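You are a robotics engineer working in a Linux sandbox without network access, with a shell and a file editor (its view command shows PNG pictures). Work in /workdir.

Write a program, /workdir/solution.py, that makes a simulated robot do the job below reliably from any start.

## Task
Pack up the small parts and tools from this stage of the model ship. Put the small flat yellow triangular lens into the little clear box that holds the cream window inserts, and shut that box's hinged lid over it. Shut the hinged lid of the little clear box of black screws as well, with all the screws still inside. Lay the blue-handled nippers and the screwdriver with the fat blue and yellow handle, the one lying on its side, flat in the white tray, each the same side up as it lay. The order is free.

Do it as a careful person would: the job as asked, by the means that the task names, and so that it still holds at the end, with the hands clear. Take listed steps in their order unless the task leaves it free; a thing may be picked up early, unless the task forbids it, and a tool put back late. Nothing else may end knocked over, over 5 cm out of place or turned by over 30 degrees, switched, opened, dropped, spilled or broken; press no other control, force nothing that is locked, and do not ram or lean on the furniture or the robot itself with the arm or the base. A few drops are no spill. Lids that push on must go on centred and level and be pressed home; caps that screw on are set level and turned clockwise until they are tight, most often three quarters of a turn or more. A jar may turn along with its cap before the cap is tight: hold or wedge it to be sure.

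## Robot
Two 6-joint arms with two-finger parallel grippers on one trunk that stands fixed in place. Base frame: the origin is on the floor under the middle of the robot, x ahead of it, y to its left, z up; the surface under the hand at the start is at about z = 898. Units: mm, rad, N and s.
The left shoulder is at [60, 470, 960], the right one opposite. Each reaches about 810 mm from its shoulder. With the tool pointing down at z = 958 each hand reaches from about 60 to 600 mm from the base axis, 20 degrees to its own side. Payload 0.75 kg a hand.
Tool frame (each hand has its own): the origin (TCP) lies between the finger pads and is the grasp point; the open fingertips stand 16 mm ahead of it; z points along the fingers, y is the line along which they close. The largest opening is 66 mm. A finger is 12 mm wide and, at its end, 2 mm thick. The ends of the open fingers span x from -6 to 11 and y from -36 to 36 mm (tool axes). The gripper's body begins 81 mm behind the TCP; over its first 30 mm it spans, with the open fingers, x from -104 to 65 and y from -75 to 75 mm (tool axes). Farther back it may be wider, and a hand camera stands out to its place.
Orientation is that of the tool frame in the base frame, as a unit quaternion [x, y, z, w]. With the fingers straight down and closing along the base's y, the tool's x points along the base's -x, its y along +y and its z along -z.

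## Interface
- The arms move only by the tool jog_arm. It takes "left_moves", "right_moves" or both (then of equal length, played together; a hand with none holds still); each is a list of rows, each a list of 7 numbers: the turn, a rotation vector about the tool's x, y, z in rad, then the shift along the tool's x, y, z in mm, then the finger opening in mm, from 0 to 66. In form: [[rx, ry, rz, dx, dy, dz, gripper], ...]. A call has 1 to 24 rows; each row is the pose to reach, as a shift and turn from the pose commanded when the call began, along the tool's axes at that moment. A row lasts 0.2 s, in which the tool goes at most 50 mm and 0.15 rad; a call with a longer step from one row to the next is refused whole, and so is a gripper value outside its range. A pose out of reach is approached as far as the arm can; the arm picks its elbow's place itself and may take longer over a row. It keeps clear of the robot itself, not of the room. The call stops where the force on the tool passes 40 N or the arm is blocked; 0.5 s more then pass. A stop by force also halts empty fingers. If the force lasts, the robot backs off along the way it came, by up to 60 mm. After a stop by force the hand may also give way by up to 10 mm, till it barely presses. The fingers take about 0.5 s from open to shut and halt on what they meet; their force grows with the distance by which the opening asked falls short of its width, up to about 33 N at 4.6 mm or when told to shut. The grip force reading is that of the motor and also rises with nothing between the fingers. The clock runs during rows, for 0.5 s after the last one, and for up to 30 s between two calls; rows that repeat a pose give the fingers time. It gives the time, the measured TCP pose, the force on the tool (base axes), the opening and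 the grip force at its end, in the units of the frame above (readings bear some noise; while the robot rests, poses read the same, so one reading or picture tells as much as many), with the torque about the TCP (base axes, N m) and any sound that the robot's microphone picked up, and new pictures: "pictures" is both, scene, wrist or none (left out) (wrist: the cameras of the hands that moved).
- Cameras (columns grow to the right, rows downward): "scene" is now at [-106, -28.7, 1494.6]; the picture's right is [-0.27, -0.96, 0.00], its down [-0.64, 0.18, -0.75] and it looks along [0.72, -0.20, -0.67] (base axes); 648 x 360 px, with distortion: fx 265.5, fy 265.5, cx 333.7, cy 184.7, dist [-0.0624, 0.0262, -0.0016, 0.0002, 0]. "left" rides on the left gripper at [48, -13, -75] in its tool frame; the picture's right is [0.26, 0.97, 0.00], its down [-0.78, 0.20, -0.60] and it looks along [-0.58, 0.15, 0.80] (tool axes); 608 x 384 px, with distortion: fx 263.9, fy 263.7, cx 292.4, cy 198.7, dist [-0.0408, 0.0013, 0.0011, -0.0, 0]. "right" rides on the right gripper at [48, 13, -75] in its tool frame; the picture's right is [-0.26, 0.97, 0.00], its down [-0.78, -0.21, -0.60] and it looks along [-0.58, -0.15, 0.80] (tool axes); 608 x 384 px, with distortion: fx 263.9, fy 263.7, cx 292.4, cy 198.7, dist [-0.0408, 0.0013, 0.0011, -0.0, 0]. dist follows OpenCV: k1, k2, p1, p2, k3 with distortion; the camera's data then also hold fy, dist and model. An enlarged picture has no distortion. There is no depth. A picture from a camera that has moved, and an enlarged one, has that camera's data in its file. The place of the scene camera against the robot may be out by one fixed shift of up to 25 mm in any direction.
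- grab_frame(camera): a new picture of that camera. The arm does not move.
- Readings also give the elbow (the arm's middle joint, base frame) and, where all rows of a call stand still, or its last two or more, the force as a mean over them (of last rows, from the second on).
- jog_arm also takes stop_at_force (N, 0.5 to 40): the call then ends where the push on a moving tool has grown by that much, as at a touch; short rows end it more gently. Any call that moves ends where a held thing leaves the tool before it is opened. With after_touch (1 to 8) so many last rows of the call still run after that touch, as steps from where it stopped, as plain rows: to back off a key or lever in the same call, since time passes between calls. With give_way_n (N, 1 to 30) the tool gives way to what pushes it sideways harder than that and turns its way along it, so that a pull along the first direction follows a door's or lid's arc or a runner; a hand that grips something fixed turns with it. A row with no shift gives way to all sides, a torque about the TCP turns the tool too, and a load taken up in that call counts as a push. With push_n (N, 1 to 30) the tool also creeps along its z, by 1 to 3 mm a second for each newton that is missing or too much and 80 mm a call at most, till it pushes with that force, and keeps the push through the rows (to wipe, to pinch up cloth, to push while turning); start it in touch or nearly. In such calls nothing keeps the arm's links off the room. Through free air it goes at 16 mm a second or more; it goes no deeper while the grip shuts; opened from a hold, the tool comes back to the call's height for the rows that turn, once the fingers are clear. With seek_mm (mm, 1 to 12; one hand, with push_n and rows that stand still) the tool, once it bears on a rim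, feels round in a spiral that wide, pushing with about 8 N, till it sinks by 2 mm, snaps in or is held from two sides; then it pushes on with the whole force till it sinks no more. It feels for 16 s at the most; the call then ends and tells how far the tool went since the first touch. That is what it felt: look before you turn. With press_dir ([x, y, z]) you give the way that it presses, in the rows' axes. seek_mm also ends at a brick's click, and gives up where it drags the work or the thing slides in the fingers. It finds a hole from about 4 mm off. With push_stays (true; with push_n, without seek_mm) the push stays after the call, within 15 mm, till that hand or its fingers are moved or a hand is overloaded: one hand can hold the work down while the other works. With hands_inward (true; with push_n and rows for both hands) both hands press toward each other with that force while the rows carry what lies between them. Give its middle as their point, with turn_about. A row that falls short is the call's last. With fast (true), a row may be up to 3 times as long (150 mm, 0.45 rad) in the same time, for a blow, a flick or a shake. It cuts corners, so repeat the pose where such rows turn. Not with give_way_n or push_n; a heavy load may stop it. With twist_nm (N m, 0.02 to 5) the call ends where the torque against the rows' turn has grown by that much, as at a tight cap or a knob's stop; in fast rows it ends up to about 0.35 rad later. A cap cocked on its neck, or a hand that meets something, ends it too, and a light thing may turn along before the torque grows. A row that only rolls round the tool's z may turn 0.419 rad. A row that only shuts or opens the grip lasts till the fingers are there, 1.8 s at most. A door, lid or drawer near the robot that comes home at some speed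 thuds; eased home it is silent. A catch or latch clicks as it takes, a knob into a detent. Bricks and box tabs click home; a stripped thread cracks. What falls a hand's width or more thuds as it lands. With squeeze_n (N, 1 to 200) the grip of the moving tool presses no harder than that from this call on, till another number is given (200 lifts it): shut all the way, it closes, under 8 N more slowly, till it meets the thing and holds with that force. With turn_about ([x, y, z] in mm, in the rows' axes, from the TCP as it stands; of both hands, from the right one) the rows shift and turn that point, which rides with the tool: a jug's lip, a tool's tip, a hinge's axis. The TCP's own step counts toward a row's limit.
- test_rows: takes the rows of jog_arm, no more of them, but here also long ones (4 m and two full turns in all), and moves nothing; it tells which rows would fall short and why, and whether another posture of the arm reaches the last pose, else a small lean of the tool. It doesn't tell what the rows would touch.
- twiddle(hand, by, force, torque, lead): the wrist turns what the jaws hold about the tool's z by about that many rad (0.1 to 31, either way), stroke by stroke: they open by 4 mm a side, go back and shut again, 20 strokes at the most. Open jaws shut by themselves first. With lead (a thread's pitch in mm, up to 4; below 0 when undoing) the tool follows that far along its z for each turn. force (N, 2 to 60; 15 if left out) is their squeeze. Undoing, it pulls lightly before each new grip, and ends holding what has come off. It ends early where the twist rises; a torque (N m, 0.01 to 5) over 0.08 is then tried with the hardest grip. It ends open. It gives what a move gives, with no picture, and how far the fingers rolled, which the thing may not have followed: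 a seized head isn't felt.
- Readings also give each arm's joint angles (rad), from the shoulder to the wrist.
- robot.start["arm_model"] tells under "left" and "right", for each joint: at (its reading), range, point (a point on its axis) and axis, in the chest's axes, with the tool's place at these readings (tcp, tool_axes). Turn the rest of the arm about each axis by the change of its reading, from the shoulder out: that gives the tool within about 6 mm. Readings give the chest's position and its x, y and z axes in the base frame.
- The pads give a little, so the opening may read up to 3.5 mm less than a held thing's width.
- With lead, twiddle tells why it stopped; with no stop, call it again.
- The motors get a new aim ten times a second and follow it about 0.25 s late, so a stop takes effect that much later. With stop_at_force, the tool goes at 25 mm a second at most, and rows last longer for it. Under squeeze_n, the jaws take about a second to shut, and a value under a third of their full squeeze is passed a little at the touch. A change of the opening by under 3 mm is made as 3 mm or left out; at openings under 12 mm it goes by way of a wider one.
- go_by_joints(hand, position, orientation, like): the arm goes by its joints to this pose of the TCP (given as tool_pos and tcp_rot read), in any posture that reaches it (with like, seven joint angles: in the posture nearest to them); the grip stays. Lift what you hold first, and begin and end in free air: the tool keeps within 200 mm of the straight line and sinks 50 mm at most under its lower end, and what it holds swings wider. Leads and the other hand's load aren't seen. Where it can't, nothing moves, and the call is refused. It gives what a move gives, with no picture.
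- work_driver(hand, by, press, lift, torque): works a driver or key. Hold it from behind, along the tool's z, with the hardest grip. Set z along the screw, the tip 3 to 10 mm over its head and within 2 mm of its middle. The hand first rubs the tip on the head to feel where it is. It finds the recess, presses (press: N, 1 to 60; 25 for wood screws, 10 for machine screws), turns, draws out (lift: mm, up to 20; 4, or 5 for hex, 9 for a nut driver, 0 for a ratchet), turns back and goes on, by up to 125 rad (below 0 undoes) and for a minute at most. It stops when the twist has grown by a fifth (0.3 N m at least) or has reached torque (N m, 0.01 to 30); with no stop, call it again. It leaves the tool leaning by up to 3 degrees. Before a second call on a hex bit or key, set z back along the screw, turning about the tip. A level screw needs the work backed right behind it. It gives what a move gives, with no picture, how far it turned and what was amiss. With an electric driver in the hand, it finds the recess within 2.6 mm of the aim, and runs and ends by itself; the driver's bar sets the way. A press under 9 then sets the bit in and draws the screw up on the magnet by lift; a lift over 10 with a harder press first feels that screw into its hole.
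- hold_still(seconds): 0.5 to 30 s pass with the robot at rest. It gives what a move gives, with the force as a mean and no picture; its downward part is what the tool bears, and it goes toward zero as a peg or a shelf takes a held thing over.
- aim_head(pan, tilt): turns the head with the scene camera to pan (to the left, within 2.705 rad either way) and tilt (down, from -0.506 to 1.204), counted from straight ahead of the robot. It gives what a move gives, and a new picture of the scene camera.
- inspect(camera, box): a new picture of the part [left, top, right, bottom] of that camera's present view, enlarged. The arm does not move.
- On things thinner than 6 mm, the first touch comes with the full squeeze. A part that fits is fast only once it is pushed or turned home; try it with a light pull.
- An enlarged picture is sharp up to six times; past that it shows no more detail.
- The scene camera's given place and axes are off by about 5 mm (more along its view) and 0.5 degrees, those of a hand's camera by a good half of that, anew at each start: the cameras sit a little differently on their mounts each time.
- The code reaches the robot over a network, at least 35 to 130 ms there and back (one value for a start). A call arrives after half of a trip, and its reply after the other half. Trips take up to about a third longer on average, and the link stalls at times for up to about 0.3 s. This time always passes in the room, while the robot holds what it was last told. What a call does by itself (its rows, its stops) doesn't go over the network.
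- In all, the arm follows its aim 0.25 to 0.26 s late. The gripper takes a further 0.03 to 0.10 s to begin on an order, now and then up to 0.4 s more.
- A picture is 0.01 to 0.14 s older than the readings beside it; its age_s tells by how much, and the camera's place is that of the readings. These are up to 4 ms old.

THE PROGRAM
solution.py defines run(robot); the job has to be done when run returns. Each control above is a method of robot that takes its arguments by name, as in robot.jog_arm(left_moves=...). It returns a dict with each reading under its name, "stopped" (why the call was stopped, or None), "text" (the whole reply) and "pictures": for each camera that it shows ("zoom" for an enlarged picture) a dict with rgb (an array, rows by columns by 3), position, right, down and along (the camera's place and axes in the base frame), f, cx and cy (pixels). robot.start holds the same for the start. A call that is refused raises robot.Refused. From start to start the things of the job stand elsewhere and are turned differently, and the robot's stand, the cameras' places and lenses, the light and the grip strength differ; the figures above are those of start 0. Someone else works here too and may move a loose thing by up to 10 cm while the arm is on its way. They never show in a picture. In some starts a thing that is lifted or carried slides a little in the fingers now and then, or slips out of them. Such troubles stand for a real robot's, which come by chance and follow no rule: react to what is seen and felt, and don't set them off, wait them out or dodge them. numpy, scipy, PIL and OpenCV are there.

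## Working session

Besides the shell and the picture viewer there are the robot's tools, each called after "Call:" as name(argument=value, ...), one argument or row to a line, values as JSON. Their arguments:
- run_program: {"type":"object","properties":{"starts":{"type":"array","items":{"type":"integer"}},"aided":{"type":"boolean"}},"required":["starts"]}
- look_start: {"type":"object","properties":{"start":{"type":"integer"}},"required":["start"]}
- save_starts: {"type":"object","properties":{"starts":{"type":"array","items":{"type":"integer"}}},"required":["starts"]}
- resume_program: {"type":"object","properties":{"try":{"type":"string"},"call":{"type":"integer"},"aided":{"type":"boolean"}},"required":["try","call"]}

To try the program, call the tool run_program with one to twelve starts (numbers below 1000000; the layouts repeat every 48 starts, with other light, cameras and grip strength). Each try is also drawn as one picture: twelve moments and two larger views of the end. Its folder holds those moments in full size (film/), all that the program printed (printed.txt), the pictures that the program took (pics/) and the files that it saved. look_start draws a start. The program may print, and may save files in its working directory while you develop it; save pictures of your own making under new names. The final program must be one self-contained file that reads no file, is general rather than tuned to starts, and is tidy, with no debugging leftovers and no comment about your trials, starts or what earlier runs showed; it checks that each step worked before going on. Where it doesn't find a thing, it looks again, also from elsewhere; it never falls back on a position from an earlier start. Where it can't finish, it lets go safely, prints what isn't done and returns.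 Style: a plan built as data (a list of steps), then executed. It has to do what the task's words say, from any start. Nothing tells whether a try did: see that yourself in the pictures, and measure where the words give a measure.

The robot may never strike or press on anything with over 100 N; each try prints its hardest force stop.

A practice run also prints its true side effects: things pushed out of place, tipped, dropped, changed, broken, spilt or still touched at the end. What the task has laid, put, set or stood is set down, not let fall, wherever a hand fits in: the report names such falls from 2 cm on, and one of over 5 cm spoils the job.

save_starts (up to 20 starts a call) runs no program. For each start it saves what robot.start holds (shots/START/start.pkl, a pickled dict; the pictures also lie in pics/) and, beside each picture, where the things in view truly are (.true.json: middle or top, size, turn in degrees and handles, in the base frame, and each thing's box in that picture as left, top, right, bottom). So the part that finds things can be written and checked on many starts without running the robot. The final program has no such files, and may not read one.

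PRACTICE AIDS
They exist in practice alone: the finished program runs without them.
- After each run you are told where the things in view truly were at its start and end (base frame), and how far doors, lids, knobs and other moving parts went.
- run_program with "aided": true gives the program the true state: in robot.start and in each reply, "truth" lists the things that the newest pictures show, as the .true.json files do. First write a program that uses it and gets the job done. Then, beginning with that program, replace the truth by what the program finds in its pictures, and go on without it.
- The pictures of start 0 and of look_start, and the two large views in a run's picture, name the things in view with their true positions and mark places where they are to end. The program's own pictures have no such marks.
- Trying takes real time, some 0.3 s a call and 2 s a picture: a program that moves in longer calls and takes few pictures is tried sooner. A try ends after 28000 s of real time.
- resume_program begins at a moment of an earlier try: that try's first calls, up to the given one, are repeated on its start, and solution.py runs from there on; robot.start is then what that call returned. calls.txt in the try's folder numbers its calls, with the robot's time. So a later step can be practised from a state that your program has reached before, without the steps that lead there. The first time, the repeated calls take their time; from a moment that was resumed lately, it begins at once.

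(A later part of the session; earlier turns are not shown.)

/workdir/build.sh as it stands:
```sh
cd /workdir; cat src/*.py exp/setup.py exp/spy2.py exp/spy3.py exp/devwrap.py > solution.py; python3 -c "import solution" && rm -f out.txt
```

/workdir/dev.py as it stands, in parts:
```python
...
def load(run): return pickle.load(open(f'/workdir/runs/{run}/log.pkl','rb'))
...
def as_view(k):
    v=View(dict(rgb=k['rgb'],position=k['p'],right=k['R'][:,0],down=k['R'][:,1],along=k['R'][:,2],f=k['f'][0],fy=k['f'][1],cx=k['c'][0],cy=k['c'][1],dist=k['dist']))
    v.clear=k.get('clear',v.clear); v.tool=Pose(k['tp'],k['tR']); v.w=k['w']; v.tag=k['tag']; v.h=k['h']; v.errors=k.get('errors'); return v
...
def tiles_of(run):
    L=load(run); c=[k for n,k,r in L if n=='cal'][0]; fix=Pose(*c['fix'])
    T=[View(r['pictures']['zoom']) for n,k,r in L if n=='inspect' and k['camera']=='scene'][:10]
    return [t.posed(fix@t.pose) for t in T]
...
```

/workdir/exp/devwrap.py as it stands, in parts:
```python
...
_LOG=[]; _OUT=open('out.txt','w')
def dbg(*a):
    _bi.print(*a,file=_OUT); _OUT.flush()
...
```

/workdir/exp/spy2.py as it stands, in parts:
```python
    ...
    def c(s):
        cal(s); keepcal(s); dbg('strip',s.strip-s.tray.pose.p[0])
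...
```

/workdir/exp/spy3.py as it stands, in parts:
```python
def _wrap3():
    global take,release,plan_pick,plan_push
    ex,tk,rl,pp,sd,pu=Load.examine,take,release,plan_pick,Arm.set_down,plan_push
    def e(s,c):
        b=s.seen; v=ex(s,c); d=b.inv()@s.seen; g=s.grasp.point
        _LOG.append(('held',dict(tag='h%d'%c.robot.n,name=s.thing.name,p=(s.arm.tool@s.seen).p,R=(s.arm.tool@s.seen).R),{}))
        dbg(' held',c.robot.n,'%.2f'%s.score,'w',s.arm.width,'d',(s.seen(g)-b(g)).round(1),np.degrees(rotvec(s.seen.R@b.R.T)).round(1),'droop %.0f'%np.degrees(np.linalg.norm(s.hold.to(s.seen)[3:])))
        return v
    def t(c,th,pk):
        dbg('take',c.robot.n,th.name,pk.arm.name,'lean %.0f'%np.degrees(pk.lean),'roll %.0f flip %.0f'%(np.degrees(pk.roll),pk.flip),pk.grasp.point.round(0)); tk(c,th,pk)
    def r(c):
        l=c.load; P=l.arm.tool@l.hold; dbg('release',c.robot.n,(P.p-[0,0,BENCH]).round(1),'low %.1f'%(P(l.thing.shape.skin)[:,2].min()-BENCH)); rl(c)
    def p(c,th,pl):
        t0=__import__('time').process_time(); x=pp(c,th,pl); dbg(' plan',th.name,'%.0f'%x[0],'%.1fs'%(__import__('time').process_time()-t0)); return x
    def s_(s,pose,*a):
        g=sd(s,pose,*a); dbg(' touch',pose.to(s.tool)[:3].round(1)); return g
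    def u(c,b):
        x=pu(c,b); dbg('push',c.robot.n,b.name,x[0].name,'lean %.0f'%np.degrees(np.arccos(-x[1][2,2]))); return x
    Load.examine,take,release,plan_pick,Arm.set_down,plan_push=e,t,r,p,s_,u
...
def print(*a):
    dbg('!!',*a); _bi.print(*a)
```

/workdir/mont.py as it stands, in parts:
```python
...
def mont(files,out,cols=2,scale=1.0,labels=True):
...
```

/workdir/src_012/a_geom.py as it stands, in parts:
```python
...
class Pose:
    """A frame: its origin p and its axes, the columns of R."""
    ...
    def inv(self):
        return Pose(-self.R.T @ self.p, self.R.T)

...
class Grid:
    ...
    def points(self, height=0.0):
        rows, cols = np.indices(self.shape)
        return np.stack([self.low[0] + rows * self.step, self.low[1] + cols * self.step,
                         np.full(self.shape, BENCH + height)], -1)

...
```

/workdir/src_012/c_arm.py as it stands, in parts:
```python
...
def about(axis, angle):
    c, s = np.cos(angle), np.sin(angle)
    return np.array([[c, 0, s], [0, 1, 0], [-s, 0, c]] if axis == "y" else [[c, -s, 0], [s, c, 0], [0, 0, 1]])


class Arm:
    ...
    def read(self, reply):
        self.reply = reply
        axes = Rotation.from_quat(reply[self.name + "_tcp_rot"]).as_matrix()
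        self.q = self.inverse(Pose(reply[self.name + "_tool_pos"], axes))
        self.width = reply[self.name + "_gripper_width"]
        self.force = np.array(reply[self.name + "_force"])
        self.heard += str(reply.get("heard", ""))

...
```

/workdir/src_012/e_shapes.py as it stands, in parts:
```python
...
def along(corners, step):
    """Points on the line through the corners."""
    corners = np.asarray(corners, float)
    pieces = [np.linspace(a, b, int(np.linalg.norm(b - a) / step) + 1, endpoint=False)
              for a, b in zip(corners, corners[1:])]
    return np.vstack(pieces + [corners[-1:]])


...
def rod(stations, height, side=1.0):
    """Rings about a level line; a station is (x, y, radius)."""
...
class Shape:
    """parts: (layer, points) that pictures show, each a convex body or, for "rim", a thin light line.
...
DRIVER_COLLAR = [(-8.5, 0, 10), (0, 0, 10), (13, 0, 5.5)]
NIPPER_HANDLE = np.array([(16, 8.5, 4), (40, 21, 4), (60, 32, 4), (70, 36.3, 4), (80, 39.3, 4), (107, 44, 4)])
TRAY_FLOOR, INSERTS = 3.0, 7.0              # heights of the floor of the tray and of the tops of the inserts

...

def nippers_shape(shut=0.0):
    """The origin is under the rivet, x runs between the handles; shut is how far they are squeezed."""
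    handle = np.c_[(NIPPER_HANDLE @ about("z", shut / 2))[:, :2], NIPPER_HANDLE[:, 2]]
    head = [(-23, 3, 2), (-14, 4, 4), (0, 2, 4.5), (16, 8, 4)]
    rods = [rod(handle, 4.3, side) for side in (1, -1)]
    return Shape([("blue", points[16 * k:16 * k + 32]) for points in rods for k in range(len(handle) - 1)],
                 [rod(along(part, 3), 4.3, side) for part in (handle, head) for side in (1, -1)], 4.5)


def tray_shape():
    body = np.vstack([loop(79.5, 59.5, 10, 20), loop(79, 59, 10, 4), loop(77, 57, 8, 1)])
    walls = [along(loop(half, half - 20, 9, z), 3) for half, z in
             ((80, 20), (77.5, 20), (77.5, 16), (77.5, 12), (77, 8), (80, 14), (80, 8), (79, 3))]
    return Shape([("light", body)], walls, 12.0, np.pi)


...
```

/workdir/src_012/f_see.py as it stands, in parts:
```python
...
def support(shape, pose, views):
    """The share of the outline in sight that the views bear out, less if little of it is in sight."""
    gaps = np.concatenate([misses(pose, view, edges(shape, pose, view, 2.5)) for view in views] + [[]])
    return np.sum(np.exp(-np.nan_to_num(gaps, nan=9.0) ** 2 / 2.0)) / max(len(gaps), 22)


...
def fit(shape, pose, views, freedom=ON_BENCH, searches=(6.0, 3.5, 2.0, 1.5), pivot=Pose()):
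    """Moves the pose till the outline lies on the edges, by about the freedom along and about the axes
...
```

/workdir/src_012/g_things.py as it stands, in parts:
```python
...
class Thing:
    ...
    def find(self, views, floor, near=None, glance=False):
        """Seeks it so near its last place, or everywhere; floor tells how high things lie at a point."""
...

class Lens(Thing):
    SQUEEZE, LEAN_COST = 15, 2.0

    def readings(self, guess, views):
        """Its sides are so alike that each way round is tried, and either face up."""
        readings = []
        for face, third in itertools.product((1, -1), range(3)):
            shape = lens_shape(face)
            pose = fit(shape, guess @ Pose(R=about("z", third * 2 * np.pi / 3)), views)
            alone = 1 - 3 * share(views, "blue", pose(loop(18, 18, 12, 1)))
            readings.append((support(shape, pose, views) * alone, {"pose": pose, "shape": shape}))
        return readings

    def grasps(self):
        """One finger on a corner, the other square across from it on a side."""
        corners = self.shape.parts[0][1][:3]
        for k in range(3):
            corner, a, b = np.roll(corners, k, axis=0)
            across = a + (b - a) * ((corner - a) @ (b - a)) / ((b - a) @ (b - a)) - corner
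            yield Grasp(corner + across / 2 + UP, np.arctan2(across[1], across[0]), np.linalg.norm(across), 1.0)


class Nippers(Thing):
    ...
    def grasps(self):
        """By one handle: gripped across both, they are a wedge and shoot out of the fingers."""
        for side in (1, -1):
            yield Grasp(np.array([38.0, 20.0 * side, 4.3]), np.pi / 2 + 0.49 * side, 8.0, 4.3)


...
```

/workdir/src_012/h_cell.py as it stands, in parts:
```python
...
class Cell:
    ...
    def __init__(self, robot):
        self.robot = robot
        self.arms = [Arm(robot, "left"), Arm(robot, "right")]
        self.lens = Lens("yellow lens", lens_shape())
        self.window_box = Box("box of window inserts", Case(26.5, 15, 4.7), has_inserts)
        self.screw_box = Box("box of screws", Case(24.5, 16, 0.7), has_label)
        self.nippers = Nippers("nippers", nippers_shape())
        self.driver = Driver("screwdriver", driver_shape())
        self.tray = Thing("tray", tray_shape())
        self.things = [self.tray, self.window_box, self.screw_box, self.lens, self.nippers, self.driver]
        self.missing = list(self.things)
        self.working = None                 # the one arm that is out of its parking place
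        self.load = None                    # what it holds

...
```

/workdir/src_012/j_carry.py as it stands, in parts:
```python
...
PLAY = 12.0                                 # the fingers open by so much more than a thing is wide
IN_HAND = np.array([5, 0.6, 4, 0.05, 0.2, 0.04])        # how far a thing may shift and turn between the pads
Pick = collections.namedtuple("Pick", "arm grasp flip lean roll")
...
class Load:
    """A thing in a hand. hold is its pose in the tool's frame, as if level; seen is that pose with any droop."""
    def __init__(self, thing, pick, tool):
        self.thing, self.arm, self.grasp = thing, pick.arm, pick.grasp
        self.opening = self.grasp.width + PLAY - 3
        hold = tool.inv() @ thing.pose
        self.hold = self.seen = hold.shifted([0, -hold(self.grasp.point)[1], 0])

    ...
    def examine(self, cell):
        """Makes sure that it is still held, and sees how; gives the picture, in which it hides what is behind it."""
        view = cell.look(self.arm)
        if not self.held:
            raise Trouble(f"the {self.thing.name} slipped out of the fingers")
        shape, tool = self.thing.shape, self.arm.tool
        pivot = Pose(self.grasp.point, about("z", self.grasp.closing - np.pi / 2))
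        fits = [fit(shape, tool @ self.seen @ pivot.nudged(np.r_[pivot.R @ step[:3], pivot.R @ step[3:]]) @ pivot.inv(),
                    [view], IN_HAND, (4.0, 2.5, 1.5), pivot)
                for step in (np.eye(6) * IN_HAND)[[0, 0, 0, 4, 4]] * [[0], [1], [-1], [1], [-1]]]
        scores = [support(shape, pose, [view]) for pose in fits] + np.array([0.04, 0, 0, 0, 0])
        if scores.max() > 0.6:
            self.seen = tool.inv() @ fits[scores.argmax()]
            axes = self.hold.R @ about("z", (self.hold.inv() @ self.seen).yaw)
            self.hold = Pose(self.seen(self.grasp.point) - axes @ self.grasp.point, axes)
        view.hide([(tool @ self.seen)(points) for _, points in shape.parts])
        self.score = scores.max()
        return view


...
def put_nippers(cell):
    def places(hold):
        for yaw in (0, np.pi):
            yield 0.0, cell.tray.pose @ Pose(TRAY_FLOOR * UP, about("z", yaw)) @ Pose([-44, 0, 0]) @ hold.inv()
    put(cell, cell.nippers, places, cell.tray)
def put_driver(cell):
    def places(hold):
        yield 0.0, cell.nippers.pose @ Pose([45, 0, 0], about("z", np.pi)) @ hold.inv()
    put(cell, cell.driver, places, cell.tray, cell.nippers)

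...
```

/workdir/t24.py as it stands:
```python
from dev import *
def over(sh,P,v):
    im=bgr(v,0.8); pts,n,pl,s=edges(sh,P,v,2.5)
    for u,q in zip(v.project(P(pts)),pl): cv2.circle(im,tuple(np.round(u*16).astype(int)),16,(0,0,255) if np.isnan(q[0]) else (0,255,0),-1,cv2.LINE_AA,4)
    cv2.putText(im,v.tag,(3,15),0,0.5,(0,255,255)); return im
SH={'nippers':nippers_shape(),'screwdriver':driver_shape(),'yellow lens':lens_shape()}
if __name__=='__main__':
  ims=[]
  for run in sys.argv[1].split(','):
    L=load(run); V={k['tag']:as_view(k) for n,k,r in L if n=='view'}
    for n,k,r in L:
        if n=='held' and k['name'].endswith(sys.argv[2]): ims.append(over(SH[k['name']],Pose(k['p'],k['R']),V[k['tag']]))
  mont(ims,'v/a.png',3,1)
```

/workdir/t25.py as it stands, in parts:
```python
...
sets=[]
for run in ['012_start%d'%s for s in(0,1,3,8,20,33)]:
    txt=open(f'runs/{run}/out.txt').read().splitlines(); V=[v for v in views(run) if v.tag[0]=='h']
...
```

View /workdir/v/a.png

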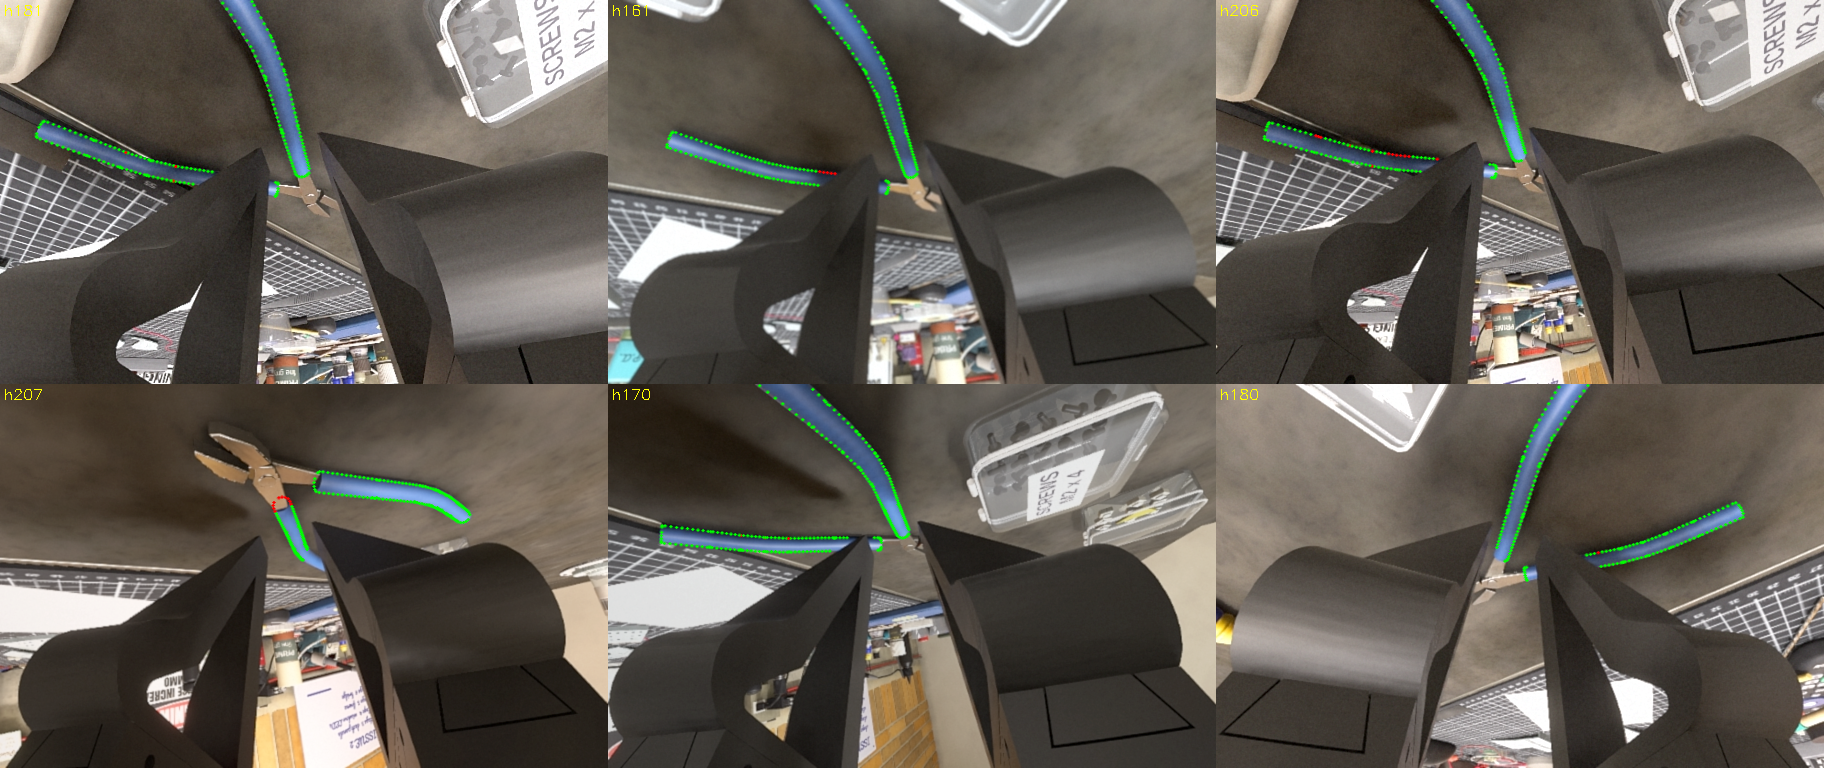

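```bash
cd /workdir && for s in 0 1 3 8 20 33; do echo "#### $s"; grep -A40 'take .* nippers' runs/012_start$s/out.txt | grep 'tray\|glance nipp\|take' | cut -c1-130 ; done; cat > t26.py <<'E'
from t24 import *
ims=[]
for run in ['012_start%d'%s for s in(0,3,20)]:
    L=load(run); V={k['tag']:as_view(k) for n,k,r in L if n=='view'}
    T=tiles_of(run); t=Thing('tray',tray_shape()); t.find(T,lambda p:0)
    H=[k for n,k,r in L if n=='held' and k['name']!='yellow lens']
    for k in (H[1],H[2],H[-2]): ims.append(over(t.shape,t.pose,V[k['tag']]))
mont(ims,'v/a.png',3,1)
E
python3 t26.py
```

```text
#### 0
take 172 nippers right lean 15 roll 0 flip 3 [ 38. -20.   4.]
 glance nippers 20 0.81 [539.1 -83.6   0. ] -90 d [0.5 0.6] -0.8 
 glance nippers 20 0.74 [541.  -82.2   0. ] -91 d [1.9 1.4] -1.1 
 glance tray 20 1.00 [ 471.5 -257.7    0. ] 0 d [-7.5  0.1] -0.1 
 glance tray 20 1.00 [ 471.5 -257.7    0. ] 0 d [-0. -0.] -0.1 
 find tray 25 0.95 [ 476.1 -257.2    0. ] 1 d [4.6 0.5] 1.2 
take 208 screwdriver right lean 0 roll 0 flip 3 [-28.   0.  12.]
 glance tray 20 1.00 [ 476.1 -257.7    0. ] 1 d [ 0.  -0.5] -0.3 
 glance nippers 20 0.86 [ 510.5 -256.     3. ] 180 d [-1.3 -0.4] -0.3 
 glance tray 20 0.99 [ 476.4 -257.6    0. ] 1 d [0.2 0.1] -0.1 
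 glance nippers 20 0.85 [ 511.  -255.4    3. ] -180 d [0.4 0.6] 0.3 
#### 1
take 155 nippers right lean 20 roll 0 flip 3 [ 38. -20.   4.]
 glance nippers 20 0.92 [470.8   9.3   0. ] -111 d [-0.4  0.6] 0.3 
 glance nippers 20 0.87 [470.9   9.2   0. ] -111 d [ 0.1 -0.2] -0.1 
 glance tray 20 0.98 [ 426.  -260.8    0. ] 0 d [0.  0.9] 0.1 
 glance tray 20 0.97 [ 424.1 -261.     0. ] 1 d [-1.9 -0.3] 0.3 
 find tray 25 0.92 [ 426.  -261.7    0. ] 0 d [ 1.9 -0.7] -0.4 
take 190 screwdriver right lean 0 roll 0 flip 3 [-28.   0.  12.]
 glance tray 20 0.96 [ 426.  -261.9    0. ] 1 d [ 0.  -0.2] 0.4 
 glance nippers 20 0.76 [ 461.3 -256.9    3. ] -180 d [-1.5  0.9] 0.4 
 glance tray 20 0.98 [ 426.1 -262.     0. ] 0 d [ 0.1 -0.1] -0.2 
 glance nippers 20 0.77 [ 461.7 -256.4    3. ] -180 d [0.3 0.4] 0.4 
#### 3
take 199 nippers right lean 25 roll 0 flip 3 [ 38. -20.   4.]
 glance nippers 20 0.83 [548.5 -38.8   0. ] -90 d [ 0.5 -0.4] -0.8 
 glance nippers 20 0.70 [549.3 -37.    0. ] -90 d [0.9 1.8] -0.2 
 glance tray 20 0.99 [ 485.5 -211.5    0. ] 0 d [-2.3  0.9] 0.1 
 glance tray 20 1.00 [ 485.5 -211.5    0. ] 0 d [-0.  0.] -0.0 
 find tray 25 0.95 [ 487.9 -212.5    0. ] 0 d [ 2.5 -1. ] -0.1 
take 231 screwdriver right lean 0 roll 0 flip 3 [-28.   0.  12.]
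 glance tray 20 0.99 [ 487.9 -212.8    0. ] 0 d [ 0.  -0.3] -0.4 
 glance nippers 20 0.85 [ 524.6 -210.3    3. ] 179 d [-1.2 -0.1] -0.1 
 glance tray 20 1.00 [ 488.3 -212.6    0. ] 0 d [0.4 0.2] -0.1 
 glance nippers 20 0.73 [ 525.1 -208.8    3. ] 180 d [0.5 1.4] 0.8 
#### 8
take 198 nippers right lean 40 roll 0 flip 0 [ 38. -20.   4.]
 glance nippers 20 0.89 [474.5  29.4   0. ] 77 d [-0.4 -0.4] -0.0 
 glance nippers 20 0.82 [474.6  29.7   0. ] 77 d [0.1 0.3] 0.1 
 glance tray 20 0.97 [ 477.9 -207.8    0. ] 0 d [-0.7  0.4] 0.1 
 glance tray 20 0.91 [ 477.6 -208.1    0. ] 0 d [-0.3 -0.3] -0.1 
take 243 screwdriver right lean 5 roll 0 flip 3 [-28.   0.  12.]
 glance tray 20 0.98 [ 479.3 -207.9    0. ] 0 d [0.6 0.3] 0.1 
 glance nippers 20 0.87 [ 426. -199.    3.] -5 d [-1.3  1.3] -0.5 
 glance tray 20 0.99 [ 478.9 -207.9    0. ] 0 d [-0.4 -0.1] -0.1 
 glance nippers 20 0.86 [ 425.7 -200.     3. ] -4 d [-0.3 -1. ] 0.6 
#### 20
take 161 nippers right lean 40 roll 0 flip 3 [ 38. -20.   4.]
 glance nippers 20 0.91 [513.5  85.4   0. ] -75 d [0.8 1.9] -0.9 
 glance nippers 20 0.81 [515.   86.7   0. ] -76 d [1.5 1.2] -0.9 
 glance tray 20 0.87 [ 485.4 -109.3    0. ] -1 d [-0.3  1.4] -0.7 
 glance tray 20 0.80 [ 488.7 -109.8    0. ] -1 d [ 3.3 -0.4] 0.1 
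 find tray 25 0.94 [ 485.6 -110.7    0. ] 0 d [-3.1 -0.9] 0.7 
take 201 screwdriver right lean -15 roll 0 flip 3 [-28.   0.  12.]
 glance tray 20 0.96 [ 485.9 -110.8    0. ] 0 d [ 0.3 -0.1] 0.3 
 glance nippers 20 0.82 [ 524.8 -107.8    3. ] 178 d [-1.5 -0.3] -0.2 
 glance tray 20 0.99 [ 485.8 -110.9    0. ] 0 d [-0.1 -0.1] -0.3 
 glance nippers 20 0.80 [ 525.8 -106.8    3. ] 178 d [1.  1.1] 0.8 
#### 33
take 171 nippers left lean 10 roll 0 flip 3 [38. 20.  4.]
 glance nippers 20 0.92 [472.8  51.3   0. ] 91 d [ 0.5 -0.2] 0.5 
 glance nippers 20 0.88 [473.3  51.    0. ] 91 d [ 0.4 -0.3] 0.5 
take 207 nippers right lean -10 roll 0 flip 3 [ 38. -20.   4.]
 glance nippers 20 0.88 [308.5 -34.5   0. ] 59 d [-0.6 -0.1] -0.2 
 glance nippers 20 0.82 [307.7 -34.6   0. ] 59 d [-0.8 -0.1] -0.5 
 glance tray 20 0.99 [ 474.9 -210.3    0. ] 0 d [ 0.7 -0.7] -0.1 
 glance tray 20 0.99 [ 475.1 -210.1    0. ] 1 d [0.1 0.2] 0.5 
take 244 screwdriver right lean 5 roll 0 flip 3 [-28.   0.  12.]
 glance tray 20 0.94 [ 474.2 -209.7    0. ] 1 d [-0.  -0.1] 0.6 
 glance nippers 20 0.85 [ 431.6 -209.1    3. ] -2 d [-1.5  1.7] -0.7 
 glance tray 20 0.99 [ 475.  -209.3    0. ] 0 d [0.9 0.4] -0.5 
 glance nippers 20 0.83 [ 431.  -210.1    3. ] -1 d [-0.6 -1. ] 0.6 
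```

View /workdir/v/a.png

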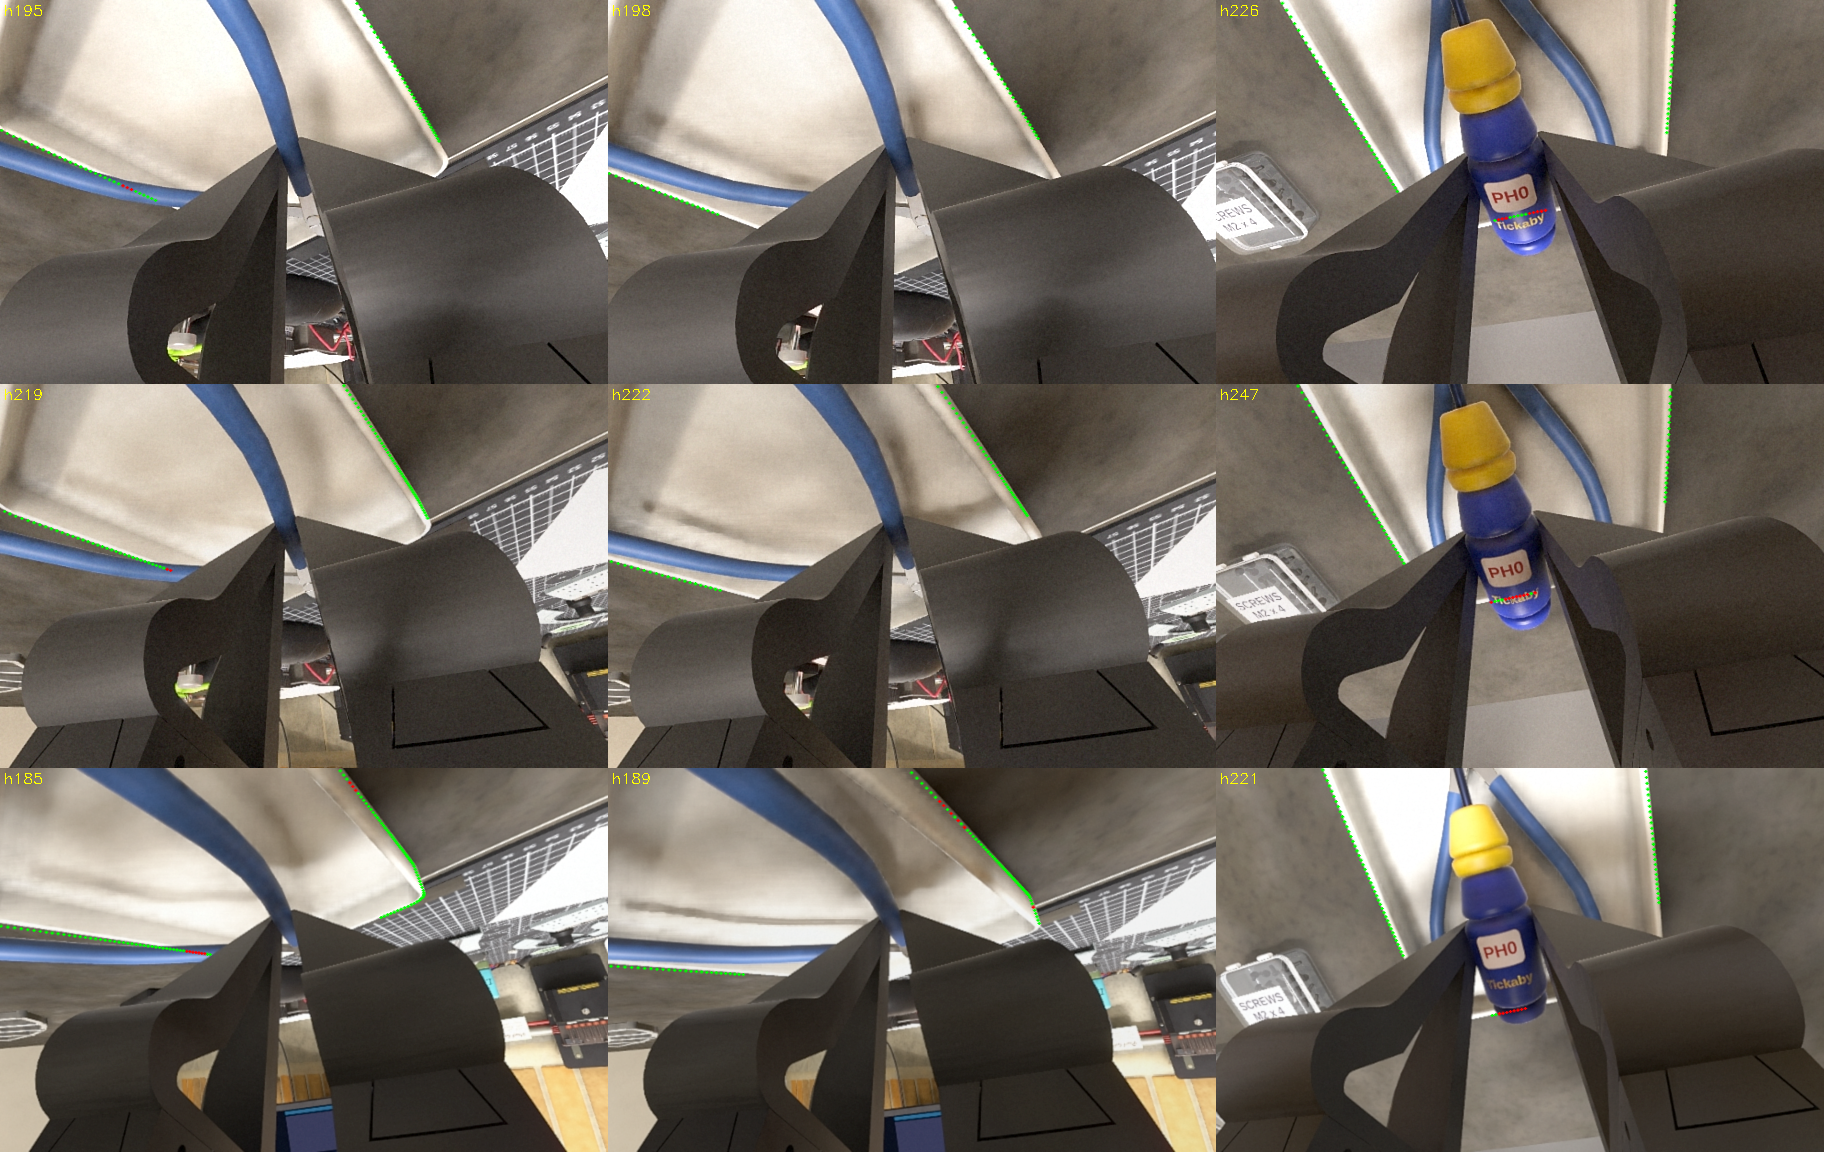

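```bash
cd /workdir && python3 - <<'E'
p='src/e_shapes.py'; s=open(p).read()
s=s.replace('''NIPPER_HANDLE = np.array([(16, 8.5, 4), (40, 21, 4), (60, 32, 4), (70, 36.3, 4), (80, 39.3, 4), (107, 44, 4)])
TRAY_FLOOR, INSERTS = 3.0, 7.0 ''','''NIPPER_HANDLE = [(x, y, 3.5) for x, y in ((17.7, 8.8), (40, 21), (60, 32.4), (70, 36.6), (80, 39.3), (108.3, 44.2))]
NIPPER_HEAD = [(-23, 3, 2), (-14, 4, 4), (0, 2, 4.5), (16, 8, 3.5)]
TRAY_FLOOR, INSERTS = 3.5, 7.0 ''')
a=s.index('def nippers_shape'); b=s.index('def tray_shape')
s=s[:a]+'''def nippers_shape():
    """The origin is under the rivet, x runs between the handles."""
    rods = [rod(NIPPER_HANDLE, 4.3, side) for side in (1, -1)]
    return Shape([("blue", points[16 * k:16 * k + 32]) for points in rods for k in range(len(NIPPER_HANDLE) - 1)],
                 [rod(along(part, 3), 4.3, side) for part in (NIPPER_HANDLE, NIPPER_HEAD) for side in (1, -1)], 4.5)


'''+s[b:]
open(p,'w').write(s)

p='src/g_things.py'; s=open(p).read()
s=s.replace("np.pi / 2 + 0.49 * side, 8.0, 4.3)","np.pi / 2 + 0.51 * side, 7.0, 4.3)")
s=s.replace('''class Lens(Thing):''','''class Tray(Thing):
    def glances(self, guess, views):
        """A hand over it sees little but its long sides, so this only checks that it has stayed."""
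        pose = fit(self.shape, self.pose, views, np.array([0.2, 3, 0, 0, 0, 0.02]), (3.5, 2.0))
        return [(support(self.shape, pose, views), {"pose": pose})]


class Lens(Thing):''')
open(p,'w').write(s)
p='src/h_cell.py'; s=open(p).read()
s=s.replace('Thing("tray"','Tray("tray"')
open(p,'w').write(s)

p='src/j_carry.py'; s=open(p).read()
s=s.replace("IN_HAND = np.array([5, 0.6, 4, 0.05, 0.2, 0.04])        # how far a thing may shift and turn between the pads",
"IN_HAND = np.array([2, 0.3, 0.5, 0.02, 0.1, 0.02])      # how readily a thing shifts and turns between the pads")
s=s.replace("self.hold = self.seen = hold.shifted","self.gripped = self.hold = self.seen = hold.shifted")
a=s.index('        fits = [fit(shape, tool @ self.seen'); b=s.index('        if scores.max() > 0.6')
s=s[:a]+'''        slides = [Pose([x, 0, 0], about("y", droop)) for x, droop in ((0, 0), (6, 0), (-6, 0), (0, 0.2), (0, -0.2))]
        starts = [self.gripped @ pivot @ slide @ pivot.inv() for slide in slides] + [self.seen]
        fits = [fit(shape, tool @ start, [view], IN_HAND, (4.0, 2.5, 1.5), pivot) for start in starts]
        scores = np.array([support(shape, pose, [view]) for pose in fits])
        scores[0] += 0.05
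'''+s[b:]
s=s.replace('''        yield 0.0, cell.nippers.pose @ Pose([45, 0, 0], about("z", np.pi)) @ hold.inv()
''','''        for slant in (0.11, -0.11):
            yield 0.0, cell.nippers.pose @ Pose([76, 0, 0], about("z", np.pi + slant)) @ Pose([28, 0, 0]) @ hold.inv()
''')
s=s.replace("Pose([-44, 0, 0])","Pose([-43, 0, 0])")
open(p,'w').write(s)
p='exp/spy3.py'; s=open(p).read()
s=s.replace("b=s.seen; v=ex","b=s.gripped; v=ex")
s=s.replace("    Load.examine,take,","""    global shut_lid
    sl=shut_lid
    def shut_lid(c,b):
        n0=len(_LOG)
        try: sl(c,b)
        finally:
            J=[r for n,k,r in _LOG[n0:] if n=='jog_arm']; h=c.working.name
            dbg(' lid',[(round(r[h+'_tool_pos'][2]),round(r[h+'_force'][2]),r.get('heard') or '') for r in J[-9:-1]])
    Load.examine,take,""")
open(p,'w').write(s)
E
sh build.sh
cat > rep.py <<'E'
import sys,glob,re
for run in sorted(glob.glob(f'runs/{sys.argv[1]}_start*'),key=lambda r:int(r.split('start')[1])):
    print('####',run[5:])
    for l in open(run+'/out.txt').read().splitlines():
        k=l.split()[0] if l.split() else ''
        if k=='strip' or l.startswith('== survey') and l.endswith('[]') or k=='plan' or k=='push' or k=='lid' and len(sys.argv)<3: continue
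        if k in('glance','find'):
            m=re.search(r' (\d\.\d\d) .* d \[(.*?)\]',l)
            if m and float(m[1])>0.68 and max(abs(float(x)) for x in m[2].split())<5: continue
        if k=='held':
            m=re.search(r' (\d\.\d\d) .* d \[(.*?)\].*droop (\d+)',l)
            if float(m[1])>0.75 and max(abs(float(x)) for x in m[2].split())<2.5 and int(m[3])<11: continue
        if k=='touch' and max(abs(float(x)) for x in l[l.index('[')+1:-1].split())<1.6: continue
        if k=='release': l=' rel '+l.split('low')[1]
        print(l[:150].replace(' roll 0','').replace('take ','T'),end='\n' if k not in('take','release') else ' ; ')
    print()
E
```

```text
(no output)
```

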